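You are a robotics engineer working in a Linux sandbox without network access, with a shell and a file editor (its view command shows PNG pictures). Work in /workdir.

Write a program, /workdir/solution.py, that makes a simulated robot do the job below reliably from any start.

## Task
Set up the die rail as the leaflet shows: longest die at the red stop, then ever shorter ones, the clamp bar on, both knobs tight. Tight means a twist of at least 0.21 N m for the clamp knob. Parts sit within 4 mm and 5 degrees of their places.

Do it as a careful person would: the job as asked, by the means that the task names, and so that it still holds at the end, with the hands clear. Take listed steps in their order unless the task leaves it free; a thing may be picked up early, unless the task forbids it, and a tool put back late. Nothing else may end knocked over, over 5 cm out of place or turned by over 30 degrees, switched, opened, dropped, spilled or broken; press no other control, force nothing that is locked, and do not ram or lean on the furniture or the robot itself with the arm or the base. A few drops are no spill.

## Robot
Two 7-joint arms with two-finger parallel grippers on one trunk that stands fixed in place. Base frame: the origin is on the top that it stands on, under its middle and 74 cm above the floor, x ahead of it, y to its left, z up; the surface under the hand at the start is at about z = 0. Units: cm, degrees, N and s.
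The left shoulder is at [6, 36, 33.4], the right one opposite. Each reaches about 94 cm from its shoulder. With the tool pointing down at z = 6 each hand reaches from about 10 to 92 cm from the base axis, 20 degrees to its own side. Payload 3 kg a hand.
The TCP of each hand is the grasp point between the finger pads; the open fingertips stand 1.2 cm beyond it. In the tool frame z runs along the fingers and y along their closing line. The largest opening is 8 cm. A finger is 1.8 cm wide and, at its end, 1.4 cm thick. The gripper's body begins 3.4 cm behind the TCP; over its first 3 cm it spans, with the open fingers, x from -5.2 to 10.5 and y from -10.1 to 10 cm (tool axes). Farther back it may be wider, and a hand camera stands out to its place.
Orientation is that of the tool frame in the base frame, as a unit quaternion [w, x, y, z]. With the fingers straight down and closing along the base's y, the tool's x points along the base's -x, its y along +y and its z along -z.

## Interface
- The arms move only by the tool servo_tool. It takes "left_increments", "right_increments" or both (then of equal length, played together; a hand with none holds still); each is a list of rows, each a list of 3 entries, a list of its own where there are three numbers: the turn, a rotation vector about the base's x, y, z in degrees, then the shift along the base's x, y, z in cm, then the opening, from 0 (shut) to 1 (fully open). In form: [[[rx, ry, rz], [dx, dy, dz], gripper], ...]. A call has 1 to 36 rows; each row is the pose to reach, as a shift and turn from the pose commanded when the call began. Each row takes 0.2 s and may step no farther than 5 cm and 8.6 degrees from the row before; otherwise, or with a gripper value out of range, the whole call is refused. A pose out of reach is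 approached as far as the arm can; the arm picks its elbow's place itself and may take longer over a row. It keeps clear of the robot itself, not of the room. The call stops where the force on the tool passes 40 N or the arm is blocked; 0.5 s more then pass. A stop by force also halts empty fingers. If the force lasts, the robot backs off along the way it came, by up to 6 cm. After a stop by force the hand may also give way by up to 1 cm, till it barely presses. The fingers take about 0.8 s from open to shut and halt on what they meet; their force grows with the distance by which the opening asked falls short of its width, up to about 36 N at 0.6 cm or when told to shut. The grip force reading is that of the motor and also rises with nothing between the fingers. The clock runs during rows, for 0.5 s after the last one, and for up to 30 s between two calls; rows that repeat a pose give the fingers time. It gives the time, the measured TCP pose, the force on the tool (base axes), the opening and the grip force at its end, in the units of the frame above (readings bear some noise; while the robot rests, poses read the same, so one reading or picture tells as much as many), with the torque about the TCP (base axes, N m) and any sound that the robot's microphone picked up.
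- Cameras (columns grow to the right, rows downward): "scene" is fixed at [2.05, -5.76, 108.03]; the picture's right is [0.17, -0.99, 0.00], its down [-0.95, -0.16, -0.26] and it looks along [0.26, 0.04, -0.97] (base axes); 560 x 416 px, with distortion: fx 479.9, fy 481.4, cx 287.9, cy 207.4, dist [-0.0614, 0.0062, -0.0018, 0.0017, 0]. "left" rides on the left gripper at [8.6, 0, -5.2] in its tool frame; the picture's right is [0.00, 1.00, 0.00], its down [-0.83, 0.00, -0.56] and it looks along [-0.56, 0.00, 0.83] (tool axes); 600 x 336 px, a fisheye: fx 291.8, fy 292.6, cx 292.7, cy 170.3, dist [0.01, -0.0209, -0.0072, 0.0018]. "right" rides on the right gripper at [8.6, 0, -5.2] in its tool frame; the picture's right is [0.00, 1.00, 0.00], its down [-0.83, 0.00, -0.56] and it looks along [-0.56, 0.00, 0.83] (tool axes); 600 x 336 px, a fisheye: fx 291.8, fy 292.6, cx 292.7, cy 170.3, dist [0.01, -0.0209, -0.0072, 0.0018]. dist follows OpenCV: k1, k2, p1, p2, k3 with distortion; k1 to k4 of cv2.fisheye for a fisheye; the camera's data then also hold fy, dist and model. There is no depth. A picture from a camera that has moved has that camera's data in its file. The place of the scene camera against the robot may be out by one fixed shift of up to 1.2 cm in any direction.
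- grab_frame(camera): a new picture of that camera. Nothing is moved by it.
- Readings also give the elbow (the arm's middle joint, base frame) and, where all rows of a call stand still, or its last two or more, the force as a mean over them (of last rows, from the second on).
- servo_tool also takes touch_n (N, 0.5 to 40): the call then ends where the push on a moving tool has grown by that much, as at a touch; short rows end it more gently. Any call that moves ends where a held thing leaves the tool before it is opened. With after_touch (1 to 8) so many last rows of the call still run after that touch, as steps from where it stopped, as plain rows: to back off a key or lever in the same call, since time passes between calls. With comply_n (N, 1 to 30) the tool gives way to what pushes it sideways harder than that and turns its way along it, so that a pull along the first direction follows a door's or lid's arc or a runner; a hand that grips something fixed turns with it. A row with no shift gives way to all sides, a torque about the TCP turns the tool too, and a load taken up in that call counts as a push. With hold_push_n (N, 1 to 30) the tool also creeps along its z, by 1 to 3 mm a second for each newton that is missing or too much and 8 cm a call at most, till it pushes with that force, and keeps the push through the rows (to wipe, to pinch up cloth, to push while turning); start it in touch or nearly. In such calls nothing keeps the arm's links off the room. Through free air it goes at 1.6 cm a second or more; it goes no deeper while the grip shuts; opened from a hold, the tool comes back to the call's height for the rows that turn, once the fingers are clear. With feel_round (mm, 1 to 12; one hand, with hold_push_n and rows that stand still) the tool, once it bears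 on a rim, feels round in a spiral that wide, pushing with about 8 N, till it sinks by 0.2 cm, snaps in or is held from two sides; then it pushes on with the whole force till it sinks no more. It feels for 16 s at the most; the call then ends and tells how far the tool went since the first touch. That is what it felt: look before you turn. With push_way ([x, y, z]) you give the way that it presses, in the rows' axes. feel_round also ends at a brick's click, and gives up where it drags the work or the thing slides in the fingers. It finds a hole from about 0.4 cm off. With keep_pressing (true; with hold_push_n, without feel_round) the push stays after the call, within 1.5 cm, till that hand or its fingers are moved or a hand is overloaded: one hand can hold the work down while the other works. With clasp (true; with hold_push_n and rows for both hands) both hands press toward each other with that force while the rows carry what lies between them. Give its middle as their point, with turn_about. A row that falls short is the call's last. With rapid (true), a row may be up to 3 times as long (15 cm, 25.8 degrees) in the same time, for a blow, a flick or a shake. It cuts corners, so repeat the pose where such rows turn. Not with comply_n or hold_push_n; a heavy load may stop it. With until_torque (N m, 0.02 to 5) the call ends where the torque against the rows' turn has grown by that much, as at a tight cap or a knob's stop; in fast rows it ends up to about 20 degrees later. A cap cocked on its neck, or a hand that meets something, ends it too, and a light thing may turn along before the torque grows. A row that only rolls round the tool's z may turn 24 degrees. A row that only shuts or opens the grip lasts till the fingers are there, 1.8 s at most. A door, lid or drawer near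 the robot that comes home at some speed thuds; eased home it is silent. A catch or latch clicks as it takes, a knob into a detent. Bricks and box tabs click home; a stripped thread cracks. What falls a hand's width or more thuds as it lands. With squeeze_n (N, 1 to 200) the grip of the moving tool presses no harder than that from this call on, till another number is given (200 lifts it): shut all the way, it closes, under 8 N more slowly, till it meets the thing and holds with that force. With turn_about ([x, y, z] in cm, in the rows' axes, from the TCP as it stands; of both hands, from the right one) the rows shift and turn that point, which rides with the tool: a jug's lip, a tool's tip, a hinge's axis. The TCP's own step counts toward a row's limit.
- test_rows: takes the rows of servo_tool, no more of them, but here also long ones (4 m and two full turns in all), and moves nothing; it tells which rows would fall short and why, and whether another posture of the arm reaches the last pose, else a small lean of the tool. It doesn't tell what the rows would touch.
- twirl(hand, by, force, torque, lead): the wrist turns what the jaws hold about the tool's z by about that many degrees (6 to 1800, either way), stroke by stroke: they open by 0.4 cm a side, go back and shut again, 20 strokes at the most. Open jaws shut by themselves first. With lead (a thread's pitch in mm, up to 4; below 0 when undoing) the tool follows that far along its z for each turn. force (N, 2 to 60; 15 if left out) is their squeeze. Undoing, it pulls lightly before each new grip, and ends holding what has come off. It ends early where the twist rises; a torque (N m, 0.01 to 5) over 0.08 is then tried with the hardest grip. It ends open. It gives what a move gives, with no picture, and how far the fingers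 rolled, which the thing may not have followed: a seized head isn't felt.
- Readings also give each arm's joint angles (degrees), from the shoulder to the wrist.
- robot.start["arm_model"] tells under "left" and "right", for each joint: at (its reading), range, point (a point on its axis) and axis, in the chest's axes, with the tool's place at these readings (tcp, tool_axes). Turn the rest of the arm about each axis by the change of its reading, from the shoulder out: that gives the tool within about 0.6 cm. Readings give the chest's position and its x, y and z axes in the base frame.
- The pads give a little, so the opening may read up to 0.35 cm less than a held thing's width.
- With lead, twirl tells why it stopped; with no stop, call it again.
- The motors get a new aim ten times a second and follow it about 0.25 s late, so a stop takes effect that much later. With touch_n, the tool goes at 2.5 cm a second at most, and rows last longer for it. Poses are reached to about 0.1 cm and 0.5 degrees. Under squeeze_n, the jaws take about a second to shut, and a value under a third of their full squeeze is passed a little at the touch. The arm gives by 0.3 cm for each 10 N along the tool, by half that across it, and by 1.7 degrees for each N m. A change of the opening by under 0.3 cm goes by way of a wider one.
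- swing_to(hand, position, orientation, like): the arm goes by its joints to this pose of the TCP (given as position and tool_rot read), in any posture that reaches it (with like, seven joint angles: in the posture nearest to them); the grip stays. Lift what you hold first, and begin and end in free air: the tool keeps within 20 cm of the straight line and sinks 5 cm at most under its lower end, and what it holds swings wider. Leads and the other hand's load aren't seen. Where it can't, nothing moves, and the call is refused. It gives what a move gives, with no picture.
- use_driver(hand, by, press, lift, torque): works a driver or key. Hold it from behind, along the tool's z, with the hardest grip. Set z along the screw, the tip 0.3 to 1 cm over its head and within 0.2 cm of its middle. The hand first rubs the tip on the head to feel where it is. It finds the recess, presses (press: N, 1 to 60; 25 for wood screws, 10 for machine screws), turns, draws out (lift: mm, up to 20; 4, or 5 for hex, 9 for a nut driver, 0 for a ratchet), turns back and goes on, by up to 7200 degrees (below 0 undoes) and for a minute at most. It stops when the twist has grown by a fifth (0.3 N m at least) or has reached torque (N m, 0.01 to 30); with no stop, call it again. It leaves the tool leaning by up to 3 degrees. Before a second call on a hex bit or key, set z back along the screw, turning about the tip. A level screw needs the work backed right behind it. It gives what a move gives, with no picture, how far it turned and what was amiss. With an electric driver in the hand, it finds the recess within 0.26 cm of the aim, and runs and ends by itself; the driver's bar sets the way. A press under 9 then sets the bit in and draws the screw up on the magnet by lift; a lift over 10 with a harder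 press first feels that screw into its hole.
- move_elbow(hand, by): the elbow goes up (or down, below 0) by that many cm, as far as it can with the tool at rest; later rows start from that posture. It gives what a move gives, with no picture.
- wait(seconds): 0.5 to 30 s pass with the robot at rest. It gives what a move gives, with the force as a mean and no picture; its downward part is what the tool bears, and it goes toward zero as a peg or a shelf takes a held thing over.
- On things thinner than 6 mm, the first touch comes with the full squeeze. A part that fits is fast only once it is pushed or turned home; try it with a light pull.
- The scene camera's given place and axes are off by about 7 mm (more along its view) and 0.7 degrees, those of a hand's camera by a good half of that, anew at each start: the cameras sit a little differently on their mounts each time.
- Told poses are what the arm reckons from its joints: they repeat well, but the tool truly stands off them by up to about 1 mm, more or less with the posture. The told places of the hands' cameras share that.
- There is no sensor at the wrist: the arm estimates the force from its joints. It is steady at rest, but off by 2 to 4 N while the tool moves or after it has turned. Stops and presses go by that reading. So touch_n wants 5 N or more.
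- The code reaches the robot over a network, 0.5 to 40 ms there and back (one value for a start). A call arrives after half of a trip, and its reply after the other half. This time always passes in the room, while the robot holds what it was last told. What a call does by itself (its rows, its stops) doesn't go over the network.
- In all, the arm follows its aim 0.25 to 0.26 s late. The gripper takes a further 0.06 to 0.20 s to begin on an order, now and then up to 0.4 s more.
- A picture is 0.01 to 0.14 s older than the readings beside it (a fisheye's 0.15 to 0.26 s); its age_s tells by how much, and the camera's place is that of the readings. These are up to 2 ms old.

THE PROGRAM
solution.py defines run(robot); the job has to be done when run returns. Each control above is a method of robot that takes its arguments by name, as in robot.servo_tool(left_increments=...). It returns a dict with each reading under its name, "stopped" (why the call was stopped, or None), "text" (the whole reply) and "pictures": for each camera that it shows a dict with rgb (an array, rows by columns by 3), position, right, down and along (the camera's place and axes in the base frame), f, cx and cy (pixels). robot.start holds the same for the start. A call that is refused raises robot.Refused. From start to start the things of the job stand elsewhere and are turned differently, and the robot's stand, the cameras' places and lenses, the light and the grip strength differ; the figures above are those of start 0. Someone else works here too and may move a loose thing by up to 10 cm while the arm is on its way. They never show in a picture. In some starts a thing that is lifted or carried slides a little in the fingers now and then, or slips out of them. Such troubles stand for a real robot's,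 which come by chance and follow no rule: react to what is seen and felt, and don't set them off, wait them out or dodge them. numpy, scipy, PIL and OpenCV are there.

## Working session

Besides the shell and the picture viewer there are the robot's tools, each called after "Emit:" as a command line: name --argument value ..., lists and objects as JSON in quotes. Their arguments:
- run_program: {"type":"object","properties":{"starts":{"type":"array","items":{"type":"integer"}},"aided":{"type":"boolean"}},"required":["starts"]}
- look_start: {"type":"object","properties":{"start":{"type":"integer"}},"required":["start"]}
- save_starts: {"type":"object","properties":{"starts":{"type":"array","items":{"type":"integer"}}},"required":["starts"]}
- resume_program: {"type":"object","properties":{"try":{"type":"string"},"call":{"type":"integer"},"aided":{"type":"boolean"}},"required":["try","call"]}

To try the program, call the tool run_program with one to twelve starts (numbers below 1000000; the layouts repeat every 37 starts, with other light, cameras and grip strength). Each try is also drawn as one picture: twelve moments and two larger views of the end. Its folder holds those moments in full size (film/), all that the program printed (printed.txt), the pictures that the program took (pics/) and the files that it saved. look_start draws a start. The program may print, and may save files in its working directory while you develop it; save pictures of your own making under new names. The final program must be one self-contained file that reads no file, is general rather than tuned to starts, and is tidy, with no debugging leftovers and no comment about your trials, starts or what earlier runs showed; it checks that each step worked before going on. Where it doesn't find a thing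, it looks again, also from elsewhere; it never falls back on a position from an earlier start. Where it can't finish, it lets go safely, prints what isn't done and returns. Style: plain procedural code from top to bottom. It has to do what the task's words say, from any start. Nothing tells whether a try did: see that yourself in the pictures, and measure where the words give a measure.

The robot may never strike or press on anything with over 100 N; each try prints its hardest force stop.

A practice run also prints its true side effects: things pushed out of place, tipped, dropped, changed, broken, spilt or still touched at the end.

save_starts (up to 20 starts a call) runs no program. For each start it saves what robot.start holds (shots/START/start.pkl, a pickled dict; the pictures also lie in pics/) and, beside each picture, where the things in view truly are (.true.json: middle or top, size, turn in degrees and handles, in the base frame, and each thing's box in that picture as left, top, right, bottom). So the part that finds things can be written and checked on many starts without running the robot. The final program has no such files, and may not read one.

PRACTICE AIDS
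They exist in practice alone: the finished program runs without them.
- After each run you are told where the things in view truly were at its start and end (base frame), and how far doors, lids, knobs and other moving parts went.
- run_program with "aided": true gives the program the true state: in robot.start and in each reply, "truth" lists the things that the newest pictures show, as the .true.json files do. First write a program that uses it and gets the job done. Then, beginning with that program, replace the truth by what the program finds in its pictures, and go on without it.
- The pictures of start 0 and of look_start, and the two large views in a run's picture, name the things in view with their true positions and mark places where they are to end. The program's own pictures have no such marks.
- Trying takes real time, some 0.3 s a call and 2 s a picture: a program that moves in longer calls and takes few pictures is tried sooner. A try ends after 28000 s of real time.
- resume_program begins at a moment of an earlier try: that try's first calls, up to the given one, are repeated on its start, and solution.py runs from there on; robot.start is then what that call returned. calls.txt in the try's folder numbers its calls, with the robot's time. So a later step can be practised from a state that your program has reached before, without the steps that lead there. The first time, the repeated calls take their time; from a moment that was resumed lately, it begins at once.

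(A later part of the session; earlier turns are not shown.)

```bash
cd /workdir && cat src/p4_find.py src/p4x_fallen.py src/p5_look.py
```

```text
# ---------------------------------------------------------------- finding things by their silhouettes

GRID = np.stack(np.meshgrid(np.arange(0, 72, 0.5), np.arange(-90, 90, 0.5), [0], indexing="ij"), -1)[:, :, 0]
RESTS = {"die": {"foot": np.eye(4), "side": turn("x", 102.3), "end": turn("y", 90)},
         "knob": {"foot": np.eye(4), "side": turn("y", 90), "head": turn("x", 180)},
         "bar": {"foot": np.eye(4)}}


def votes(views, images, height):
    """For each spot of the table, at a height: the mean of the images there, and how many show it."""
    seen = np.array([sample(view, image, GRID + (0, 0, height)) for view, image in zip(views, images)])
    count = (~np.isnan(seen)).sum(0)
    return (np.nansum(seen, 0) / np.maximum(count, 1)).astype(np.float32), count


def peaks(score, least, apart, most):
    """The best spots of a map over the table."""
    score, found = score.copy(), []
    while len(found) < most and score.max() > least:
        found.append(GRID.reshape(-1, 3)[score.argmax()])
        score[norm(GRID - found[-1], axis=2) < apart] = -np.inf
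    return found


def gains(views, images, corners):
    """For many trial shapes: the sum of the images within their silhouettes."""
    total = np.zeros(len(corners))
    for view, image in zip(views, images):
        pixels = project(view, corners)
        low = np.maximum(np.floor(pixels.min((0, 1, 2))).astype(int) - 1, 0)
        high = np.ceil(pixels.max((0, 1, 2))).astype(int) + 2
        patch = image[low[1]:max(high[1], 0), low[0]:max(high[0], 0)].astype(np.float32)
        if not patch.any():
            continue
        zoom = 2 if patch.size < 12000 else 1
        patch = cv2.resize(patch, None, fx=zoom, fy=zoom) / zoom ** 2
        for i, trial in enumerate((pixels - low + 0.5) * zoom - 0.5):
            mask = paint(np.zeros(patch.shape, np.uint8), trial)
            total[i] += cv2.mean(patch, mask)[0] * cv2.countNonZero(mask)
    return total


def climb(views, images, build, starts, spread, tops=1, rounds=12):
    """Search for the values for which build(values) covers most of the images; returns it and that gain."""
    starts = np.array(starts, float)
    first = build(starts[0])
    long_parts = None if first["kind"] in ("die", "knob") else pieces(boxes(first)[:4], 9)

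    def scores(trials):
        things = [build(values) for values in trials]
        return gains(views, images, np.array([
            carry(thing["pose"], box_corners(thing) if long_parts is None else long_parts) for thing in things]))

    results = []
    for values in starts[np.argsort(-scores(starts))[:tops]]:
        for size in np.geomspace(1, 0.08, rounds):
            steps = state["random"].normal(0, size, (7, len(values))) * spread
            trials = np.vstack([values, values + steps, values - steps])
            score = scores(trials)
            values = trials[score.argmax()]
        results.append((score.max(), values))
    gain, values = max(results, key=lambda result: result[0])
    return build(values), gain


def filled(views, images, thing):
    """The mean of the images within the silhouette of a thing."""
    values = np.concatenate([image[silhouette(view, [thing]) & view["open"]] for view, image in zip(views, images)])
    return values.mean() if len(values) > 30 else -1


def standing(kind, values, height=0.0):
    return {"kind": kind, "pose": shift(*values[:2], height) @ turn("z", values[2])}


def resting(thing, rotation, x, y, floor=0.0):
    """A thing, turned so, with its middle over x and y and its lowest corner on a floor."""
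    turned = {**thing, "pose": rotation}
    middle = centre(turned)
    return {**thing, "pose": shift(x - middle[0], y - middle[1], floor - lowest(turned)) @ rotation}


def resting_die(rest, values, floor=0.0):
    """A die in one of its ways to rest, from x, y, its turn and its length."""
    die = {"kind": "die", "length": float(np.clip(values[3], 1.3, 7.3))}
    return resting(die, turn("z", values[2]) @ RESTS["die"][rest], *values[:2], floor)


def slotted_die(host, values):
    """A die in the slot of the rail or of a holder, from its place along it and its length."""
    height = SEAT_Z if host["kind"] == "rail" else 1.0
    return {"kind": "die", "length": float(np.clip(values[1], 1.3, 7.3)), "slot": True,
            "pose": host["pose"] @ shift(0, np.clip(values[0], -12, 12), height) @ turn("z", 90)}


def find_table(views):
    """For each spot of the grid: how far it lies within the table top."""
    solid, count = votes(views, [view["solid"] for view in views], 0)
    blue = grown(grown((solid < 0.3) & (count > 0), -2), 2)
    hull = cv2.convexHull(np.argwhere(blue)[:, ::-1].astype(np.int32))
    top = cv2.fillConvexPoly(np.zeros(blue.shape, np.uint8), hull, 1)
    return 0.5 * cv2.distanceTransform(np.pad(top, 1), cv2.DIST_L2, 5)[1:-1, 1:-1]


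def on_table(points, margin):
    cells = np.clip(np.round((points[..., :2] - GRID[0, 0, :2]) / 0.5).astype(int), 0, np.array(GRID.shape[:2]) - 1)
    return state["table"][cells[..., 0], cells[..., 1]] > margin


def unexplained(view, things):
    """The pixels whose rays end on the table and meet none of the things."""
    rays, _ = pixel_rays(view)
    eye = camera_pose(view)[:3, 3]
    ground = eye[:2] - rays[..., :2] * eye[2] / np.minimum(rays[..., 2:], -1e-3)
    free = view["open"] & on_table(ground, 1.2) & ~grown(silhouette(view, things), 1)
    for thing in things:
        if thing["kind"] == "leaflet":
            prop = carry(thing["pose"] @ turn("y", -LEAFLET_LEAN), pieces([((4, -22, 0), (21, 22, 7)),
                                                                           ((11, -22, 0), (21, 22, 26))], 9))
            free &= ~outline(view, prop) & ~grown(silhouette(view, [thing]), 5)
    return free


def find_rail(views):
    images = [np.where(view["open"], 2 * view["solid"] * (1 - view["yellow"]) - 1, 0) for view in views]
    red, _ = votes(views, [view["red"] for view in views], STOP_TOP - 0.2)
    best = (None, 0)
    for spot in peaks(cv2.blur(red, (3, 3)), 0.25, 3, 5):
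        starts = [(*(spot[:2] - spin(2, angle)[:2, :2] @ (0.7, 13.5)), angle) for angle in range(-40, 41, 8)]
        found = climb(views, images, lambda values: standing("rail", values), starts, (0.5, 0.7, 3), rounds=8)
        stop = carry(found[0]["pose"], (0.7, 13.5, 0))
        if found[1] > best[1] and norm(stop - spot) < 2 and filled(views, images, found[0]) > 0.6:
            best = found
    return best[0]


def find_leaflet(views, known):
    def build(values):
        leaflet = standing("leaflet", values)
        return {**leaflet, "pose": leaflet["pose"] @ turn("y", LEAFLET_LEAN)}

    images = [np.where(view["open"] & ~silhouette(view, known),
                       np.where(view["light"] > 1.1, view["solid"], 0.3 * view["solid"]) * 2 - 1, 0) for view in views]
    starts = [(x, y, 0) for x in range(44, 66, 5) for y in range(-45, 46, 9)]
    leaflet, _ = climb(views, images, build, starts, (2, 3, 6), rounds=16)
    return [leaflet] if filled(views, images, leaflet) > 0.2 else []


def find_bar(views, known):
    """The bar, flat on the table as a rule; after a setback it may lie on other things, and askew."""
    def moved(thing, values):
        return {**thing, "pose": thing["pose"] @ nudge(values)}

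    mirrors = [thing for thing in known if thing["kind"] in ("die", "leaflet")]
    images = [view["open"] * np.where(silhouette(view, mirrors), 0.3, 1) * (2 * view["yellow"] - 1) for view in views]
    options = []
    for height in (0, 1.5, 3, 4.5, 5.6, SEAT_Z + DIE_HEIGHT) if state["setbacks"] else (0,):
        yellow, count = votes(views, images, height + BAR_THICKNESS)
        _, labels, sizes, _ = cv2.connectedComponentsWithStats(((yellow > 0.1) & (count > 0)).astype(np.uint8))
        if len(sizes) > 1 and sizes[1:, 4].max() > 60:
            spots = GRID[labels == 1 + sizes[1:, 4].argmax()][:, :2]
            start = (*spots.mean(0), heading(np.linalg.eigh(np.cov(spots.T))[1][:, 0]))
            options.append(climb(views, images, lambda values: standing("bar", values, height), [start], (0.4, 1.5, 1)))
    if not options:
        return []
    bar, gain = max(options, key=lambda option: option[1])
    if state["setbacks"]:
        askew, more = climb(views, images, lambda values: moved(bar, values), [np.zeros(6)], (0.4, 1, 0.6, 3, 15, 1), 1, 25)
        askew, _ = fit_edges(views, askew, moved, (0.5, 0.5, 0.5, 2, 10, 1), (4, 3, 2, 2), known)
        if lowest(bar) > 0.1 or (more > 1.03 * gain and centre(askew)[2] > 0.9):
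            bar = askew
    return [bar] if filled(views, images, bar) > 0.3 else []


def find_upright_knobs(views, known):
    free = [view["open"] & ~grown(silhouette(view, known), 1) for view in views]
    red, _ = votes(views, [np.where(mask, view["red"], np.nan) for view, mask in zip(views, free)], KNOB_HEIGHT)
    knobs = [fit_edges(views, standing("knob", (*spot[:2], 0)), slid, (1, 1, 0.01), (3, 2, 2), known)[0]
             for spot in peaks(cv2.blur(red, (3, 3)), 0.45, 2.5, 3)]
    return [knob for knob in knobs if agreement(nearest_views(views, centre(knob), 4), knob, known) > 0.4]


def find_fallen_knob(views, known):
    """A knob on its side or on its head, by its dark outline."""
    images = [np.where(unexplained(view, known), view["solid"] * np.where(view["light"] < 1, 2, 1.2) - 1, 0)
              for view in views]
    dark, count = votes(views, images, 1.3)
    best = (None, 0)
    for spot in peaks(np.where(state["table"] > 0, cv2.blur(dark * count, (3, 3)), 0), 0.8, 3, 3):
        near = nearest_views(views, spot, 6)
        near_images = [image for other in near for view, image in zip(views, images) if view is other]
        for rest in RESTS["knob"].values():
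            def build(values):
                return resting({"kind": "knob"}, turn("z", values[2]) @ rest, *values[:2])

            found = climb(near, near_images, build, [(*spot[:2], yaw) for yaw in range(0, 360, 20)], (0.6, 0.6, 15), 3)
            if found[1] > best[1] and filled(near, near_images, found[0]) > 0.4:
                best = found
    return [best[0]] if best[0] else []


def find_holders(views, known):
    holders = []
    while len(holders) < 3:
        images = [np.where(unexplained(view, known + holders),
                           view["solid"] * np.where(view["light"] < 0.8, 2, 1.3) - 1, np.nan) for view in views]
        dark, _ = votes(views, images, 2)
        images = [np.nan_to_num(image) for image in images]
        spots = peaks(cv2.blur(dark, (9, 9)), 0.2, 6, 3)
        starts = [(*(spot[:2] + spin(2, angle)[:2, 1] * along), angle)
                  for spot in spots for angle in range(-90, 90, 12) for along in (-6, 0, 6)]
        if not starts:
            break
        holder, _ = climb(views, images, lambda values: standing("holder", values), starts, (1, 2, 5), 2, 14)
        if filled(views, images, holder) < 0.45:
            break
        holders.append(fit_edges(views, holder, slid, (0.3, 0.3, 1), (2, 2), known)[0])
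    return holders


def die_evidence(view, known):
    """Per pixel: how much better a die explains it than what is known so far."""
    image = np.where(unexplained(view, known), 1.3 * view["solid"] - 0.3, 0)
    rest = grown(silhouette(view, [thing for thing in known if thing["kind"] != "holder"]), 1)
    for holder in [thing for thing in known if thing["kind"] == "holder"]:
        mask = grown(silhouette(view, [holder]), -1) & view["open"] & ~rest
        if mask.sum() > 100:
            lighter = view["light"] / np.percentile(view["light"][mask], 55)
            image[mask] = np.clip((lighter[mask] - 1.3) * 2.5, -0.2, 1)
    return image - 0.5 * view["bare"] - 0.5 * cv2.erode(view["bare"], np.ones((3, 3)))


def nearest_views(views, point, count):
    seeing = [view for view in views if not np.isnan(sample(view, view["solid"], point))]
    return sorted(seeing, key=lambda view: norm(camera_pose(view)[:3, 3] - point))[:count]


def find_dies(views, known, most):
    """Dies on the table and in slots, the plainest first; their lengths are as measured."""
    dies, searched = [], {}
    while len(dies) < most:
        for view in views:
            view["evidence"] = die_evidence(view, known + dies)
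        maps = [votes(views, [view["evidence"] for view in views], height) for height in (0.8, 1.7, 3, 4.4, 5.6)]
        score = np.max([cv2.blur(mean * count, (2, 2)) for mean, count in maps], 0)
        for spot in peaks(np.where(state["table"] > 0, score, 0), 1.2, 3.5, most + 3 - len(dies)):
            if not any(norm(spot - old) < 2 for old in searched):
                searched[tuple(spot)] = die_at(nearest_views(views, spot + (0, 0, 3), 7), spot, known + dies)
        options = [found for found in searched.values() if found]
        if not options:
            break
        dies.append(max(options, key=lambda found: found[1])[0])
        searched = {spot: found for spot, found in searched.items() if norm(spot - centre(dies[-1])) > 9}
    for die in dies:
        others = around(die, known + dies)
        die.update(fit_die_edges(nearest_views(views, centre(die), 6), die, others, (3, 2, 2, 2)))
    return dies


def around(thing, things):
    """The others that stand near enough to hide some of a thing."""
    return [other for other in things
            if other is not thing and box_gaps(centre(thing), obstacles([other], [])).min() < 12]


def fit_die_edges(views, die, others, searches=(3, 2, 2)):
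    return fit_edges(views, die, slid, (0.3, 0.3, 0.3 if "slot" in die else 10, 0.3), searches, others)[0]


def die_at(views, spot, known):
    """The die that best explains the pictures about a spot, and how well; None if there is none."""
    if len(views) < 2:
        return None
    weights = [min(norm(camera_pose(view)[:3, 3] - spot) / 40, 1) ** 2 for view in views]
    images = [view["evidence"] * weight for view, weight in zip(views, weights)]
    options = []
    for rest, sizes in itertools.product(RESTS["die"], ((1.6, 2.2, 3), (4, 5.5, 7))):
        starts = [(*(spot[:2] + spin(2, angle)[:2, :2] @ off), angle, length)
                  for length in sizes for off in ((0, 0), (0, 1), (0, -1), (length / 4, 0), (-length / 4, 0))
                  for angle in range(0, 180 if rest == "foot" else 360, 30)]
        options.append(climb(views, images, lambda values: resting_die(rest, values), starts, (0.7, 0.7, 14, 0.6)))
    solid = obstacles(known)
    options = [(die, gain) for die, gain in options
               if cloud_gap(carry(die["pose"], box_surface(boxes(die), 1)), solid) > -0.4]
    for host in [thing for thing in known if thing["kind"] in ("holder", "rail")]:
        across, along, _ = carry(inv(host["pose"]), spot)
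        if abs(across) < 3 and abs(along) < 14:
            starts = [(along + off, length) for off in range(-3, 4) for length in DIE_LENGTHS]
            options.append(climb(views, images, lambda values: slotted_die(host, values), starts, (0.5, 0.5), 2))
    least = max([150] + [0.6 * gain for _, gain in options])
    best = (0, None)
    for rough in [die for die, gain in options if gain > least]:
        others = around(rough, known)
        turns = range(0, 180, 20) if upright(rough) and rough["length"] < 4.5 else (0, 12, -12, 180)
        for angle in [0] if "slot" in rough else turns:
            die = fit_die_edges(views[:5], slid(rough, (0, 0, angle)), others)
            edged = agreement(views[:5], die, others)
            gain = gains(views, images, carry(die["pose"], box_corners(die))[None])[0]
            if edged > 0.25 and gain > least:
                best = max(best, (edged ** 2 * np.sqrt(gain), die), key=lambda option: option[0])
    return best[::-1] if best[1] else None


# ---------------------------------------------------------------- finding a part that has fallen

def evidence(thing, view, known):
    """Per pixel: how much better a missing die or knob explains it than what is known."""
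    image = die_evidence(view, known)
    clear = view["open"] & ~grown(silhouette(view, [other for other in known if other["kind"] in ("die", "knob")]), 1)
    bar = silhouette(view, [other for other in known if other["kind"] == "bar"])
    image = np.where(grown(bar, -2) & clear, 0.7 - 1.4 * view["yellow"], image)
    if thing["kind"] == "die":
        return image
    dark = np.maximum(np.clip((0.8 - view["light"]) / 0.25, 0, 1), view["red"])
    tops = pieces([((-3.1, -12, RAIL_TOP), (-0.8, 12, RAIL_TOP)), ((0.8, -12, RAIL_TOP), (2.1, 12, RAIL_TOP))])
    on_rail = outline(view, carry(state["rail"]["pose"], tops)) & clear & ~bar
    return np.where(on_rail, 2 * dark - 1, np.where(image > 0, image * (1.3 * dark - 0.3), image))


def posed(thing, values):
    """A thing from the place of its middle, the way it leans, how far, and its turn about its own axis."""
    pose = shift(*values[:3]) @ turn("z", values[3]) @ turn("y", values[4]) @ turn("z", values[5])
    return {**thing, "pose": pose @ shift(*-centre({**thing, "pose": np.eye(4)}))}


def middle_of(views, images, spot):
    """The middle of what the images show above a spot."""
    cells = spot + lattice(np.arange(-4, 4.1, 0.5), np.arange(-4, 4.1, 0.5), np.arange(0.5, 10, 0.5))
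    shown = sum(np.nan_to_num(sample(view, cv2.blur(image, (9, 9)), cells)) for view, image in zip(views, images))
    return cells[shown >= shown.max() - 0.2 * abs(shown.max())].mean(0)


def fallen_knob(knob, views, images, spot):
    """A knob that lies in any way about a spot, from its dark outline and its red cap; None if there is none."""
    def cap_gain(knob):
        cap = carry(knob["pose"], np.array(ring(KNOB_CAP, KNOB_HEIGHT, 12))[:, 0])
        facing = [view for view in views if (camera_pose(view)[:3, 3] - cap[0]) @ knob["pose"][:3, 2] > 0]
        return gains(facing, [view["open"] * (2 * view["red"] - 1) for view in facing], cap[None, None])[0]

    middle = middle_of(views, images, spot)
    rests = [(0, 0), (0, 180)] + list(itertools.product(range(0, 360, 15), (60, 90)))
    fits = [climb(views, images, lambda values: posed(knob, (*values, *rest, 0)), [middle], (0.6, 0.6, 0.6))
            for rest in rests]
    note("knobs", [(rest, round(gain), round(cap_gain(fit))) for rest, (fit, gain) in zip(rests, fits)])
    found, _ = max(fits, key=lambda fit: fit[1] + 2 * cap_gain(fit[0]))
    return found if filled(views, images, found) > 0.25 else None


def fallen_die(die, views, images, spot, known):
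    """A die that lies in any way about a spot, from its outline and its edges; None if there is none."""
    middle = middle_of(views, images, spot)
    fits = []
    for _ in range(12):
        starts = [(*middle, *angles) for angles in state["random"].uniform(0, 360, (60, 3))]
        fits.append(climb(views, images, lambda values: posed(die, values), starts, [0.6] * 3 + [18] * 3, rounds=22))
    roughs = [fit for fit, _ in sorted(fits, key=lambda fit: -fit[1])[:8]]
    others = around(roughs[0], known)
    floors = [boxes(host)[0, 1, 2] for host in others
              if host["kind"] in ("rail", "holder") and box_gaps(spot, obstacles([host], [])).min() < 3]
    steps = np.arange(-4.4, 4.41, 0.2)
    for floor in [0] + floors:
        trials = [resting_die(rest, (*spot[:2], yaw, die["length"]), floor)
                  for rest in ("side", "end") for yaw in range(0, 360, 6)]
        roughs += best_offsets(views, trials, lattice(steps, steps, [0]), [])[:5]
    fits = [fit_edges(views, rough, tumbled, [0.3] * 3 + [5] * 3, (5, 4, 3, 2, 2), others)[0] for rough in roughs]
    fits = [(agreement(views, fit, others), fit) for fit in fits
            if cloud_gap(carry(fit["pose"], box_surface(boxes(fit), 1)), obstacles(others, [])) > -0.4]
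    note("dies", [round(merit, 2) for merit, _ in fits])
    merit, found = max(fits + [(0, None)], key=lambda fit: fit[0])
    return found if merit > 0.44 else None


# ---------------------------------------------------------------- looking

SURVEY = ((20, 0, 12), (42, 17, -10), (22, 34, 10), (42, 51, -10), (22, 64, 10))


def viewpoint(point, distance, yaw, lean):
    """The tool's pose when its camera looks at a point; at a lean of -34 the fingers point straight down."""
    return shift(*point) @ turn("z", yaw) @ turn("y", lean) @ shift(z=distance) @ DOWN @ inv(CAMERA)


def views_from(hands, poses):
    """A picture from the handiest of some poses, in a list that is empty if none can be reached."""
    solid = obstacles(state["things"])
    options = [(*best_posture(hand, [pose], solid), hand) for pose in poses for hand in hands
               if hand_gap(pose, state["grip"][hand], solid) > 3.5]
    for posture, _, hand in sorted(options, key=lambda option: option[1])[:3]:
        if posture is not None:
            try:
                park(OTHER[hand])
                swing(hand, posture)
            except Setback:
                continue
            return [take_view(hand)]
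    return []


def survey():
    """Pictures of the whole table; after a setback they are taken from other places."""
    views = []
    for hand, side in (("left", 1), ("right", -1)):
        for x, y, lean in SURVEY:
            dx, dy = state["random"].uniform(-5, 5, 2) * min(state["setbacks"], 1)
            views += views_from([hand], [shift(x + dx, y * side + dy, 42) @ turn("y", -lean) @ DOWN @ inv(CAMERA)])
    if len(views) < 6:
        raise Setback("the arms can't get to look over the table")
    return views


def measure_rail(views):
    """Find the rail and calibrate both cameras on it; returns the added pictures."""
    rail = find_rail(views)
    if rail is None:
        raise Setback("the rail is not to be seen")
    rail, _ = calibrate(views, rail, [])
    state["things"] = [rail] + find_leaflet(views, [rail])
    close = []
    for hand, side in (("right", -1), ("left", 1)):
        point = carry(rail["pose"], (-1, 12 * side, RAIL_TOP))
        for yaw, lean, distance in ((90, -34, 19), (0, 0, 21), (-90, -34, 19)):
            close += views_from([hand], [viewpoint(point, distance + min(state["setbacks"], 5), yaw, lean)])
    rail, error = calibrate(views + close, rail, [])
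    if error > 0.6 or len(close) < 4:
        raise Setback("the pictures of the rail do not agree")
    state["things"][0] = state["rail"] = rail
    return close


def still_there(die, views):
    """Whether a loose die is where it was last known; its place is corrected."""
    near, others = nearest_views(views, centre(die), 5), around(die, state["things"])
    die.update(fit_edges(near, die, slid, (0.3, 0.3, 3), (3, 2, 2), others)[0])
    note("there", die, die, agreement(near, die, others), near[:1])
    return agreement(near, die, others) > 0.25


def resize(die, length):
    die.update(slid(die, (0, 0, 0, length - die["length"])), length=length)


def take_stock():
    """Look over the table and find everything that is not yet fitted."""
    views = survey()
    state["table"] = find_table(views)
    if not state["rail"]:
        views += measure_rail(views)
    known = [state["rail"]] + find_leaflet(views, [state["rail"]])
    known += [thing for thing in state["things"] if thing.get("fitted")]
    known += [die for die in things_of("die") if still_there(die, views)]
    if not things_of("bar", True):
        known += find_bar(views, known)
    knobs = 2 - len(things_of("knob", True))
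    loose_knobs = find_upright_knobs(views, known)[:knobs]
    known += loose_knobs
    state["things"] = known = known + find_holders(views, known)

    lengths = [length for length in DIE_LENGTHS if length not in [thing.get("length") for thing in known]]
    for holder in things_of("holder") if lengths else []:
        views += views_from(HANDS, [viewpoint(centre(holder), 33, heading(holder["pose"][:, 0]) + yaw, -50)
                                    for yaw in (0, 20, -20, 180, 160, 200)])
    dies = sorted(find_dies(views, known, len(lengths)), key=lambda die: -die["length"])
    if len(dies) < len(lengths) or any(abs(die["length"] - length) > 0.5 for die, length in zip(dies, lengths)):
        note("stock", dies)
        raise Setback("not all dies are to be seen")
    for die, length in zip(dies, lengths):
        resize(die, length)
    known += dies
    for _ in range(knobs - len(loose_knobs)):
        known += find_fallen_knob(views, known)
    note("stock", [])
    if len(things_of("knob")) < knobs or not things_of("bar") + things_of("bar", True):
        raise Setback("the bar or a knob is not to be seen")


def locate(thing, view):
    """Correct the place of a thing that rests from a close picture."""
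    others = around(thing, state["things"])
    steps = np.arange(-1, 1.01, 0.1)
    offsets = lattice(steps, steps * (2.5 if thing["kind"] == "bar" else 1), [0])
    turns = (0, 4, -4, 8, -8, 12, -12) if thing["kind"] != "knob" else (0,)
    rough = best_offsets([view], [slid(thing, (0, 0, angle)) for angle in turns], offsets, others, 0.02)[0]
    fits = [fit_edges([view], start, slid, (1, 1, 10), (6, 4, 3, 2, 2), others)[0] for start in (thing, rough)]
    merit, found = max([(agreement([view], fit, others), fit) for fit in fits], key=lambda option: option[0])
    note("locate", thing, found, merit, [view])
    if merit < 0.38:
        raise Setback(f"the {name(thing)} is not where it was")
    thing["pose"] = found["pose"]


def check_length(die, view):
    """Measure a die in a close picture; if it was taken for another, the two change their roles."""
    others = around(die, state["things"])
    measured = fit_edges([view], die, slid, (1, 1, 10, 1), (8, 6, 4, 3, 2, 2), others)[0]["length"]
    meant, twin = die["length"], min(things_of("die"), key=lambda other: abs(other["length"] - measured))
    note("length", meant, round(measured, 2))
    if twin is not die and abs(twin["length"] - measured) < 0.17:
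        resize(die, twin["length"])
        resize(twin, meant)
        raise Setback(f"the die taken for the {name(twin)} is the {name(die)}")


def check_hold(hand, view, may_pivot=True):
    """Correct how the held thing sits in the fingers; returns whether it could be made out."""
    def moved(thing, values):
        return {**thing, "pose": view["tool"] @ nudge(values) @ inv(view["tool"]) @ thing["pose"]}

    thing = state["held"][hand]
    meant = {**thing, "pose": view["tool"] @ thing["in_hand"]}
    spread = (0.06, 0.05, 0.06, 0.3, 1 if may_pivot else 0.1, 0.1)
    found, _ = fit_edges([view], meant, moved, spread, (10, 6, 4, 3, 2, 2))
    merits = [agreement([view], found, [])]
    if may_pivot:
        offsets = lattice(np.arange(-1, 1.01, 0.08), [0], np.arange(-0.8, 1.6, 0.08)) @ view["tool"][:3, :3].T
        trials = [moved(meant, (0, 0, 0, 0, tilt, 0)) for tilt in sorted(range(-30, 31, 3), key=abs)]
        rough = best_offsets([view], trials, offsets, [], 0.02)[0]
        other, _ = fit_edges([view], rough, moved, spread, (4, 3, 2, 2))
        merits.append(agreement([view], other, []))
        if merits[1] > merits[0] + 0.04:
            found = other
    note("hold", meant, found, merits, [view])
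    if max(merits) > 0.3:
        thing["in_hand"] = inv(view["tool"]) @ found["pose"]
    return max(merits) > 0.3


def rail_seen(view):
    """The pose of the rail as this picture shows it, which includes the arm's own error here."""
    rail, held = state["rail"], state["held"][view["hand"]]
    others = all_but(rail, held) + ([{**held, "pose": view["tool"] @ held["in_hand"]}] if held else [])
    found, share = fit_edges([view], rail, slid, (0.1, 0.1, 0.02), (4, 3, 2, 2), others, 26)
    note("rail", rail, found, share, [view])
    return found["pose"] if share > 0.3 else rail["pose"]


def sits(thing, view, tolerance=0.4):
    """Whether a picture shows a thing at its place on the rail."""
    def moved(thing, values):
        return {**thing, "pose": shift(*values) @ thing["pose"]}

    meant = {**thing, "pose": rail_seen(view) @ inv(state["rail"]["pose"]) @ thing["pose"]}
    found, _ = fit_edges([view], meant, moved, (0.05, 0.1, 0.1), (6, 4, 3, 2, 2), all_but(thing))
    merit = agreement([view], found, all_but(thing))
    note("seated", meant, found, merit, [view])
    return merit > 0.25 and norm(centre(found) - centre(meant)) < tolerance
```

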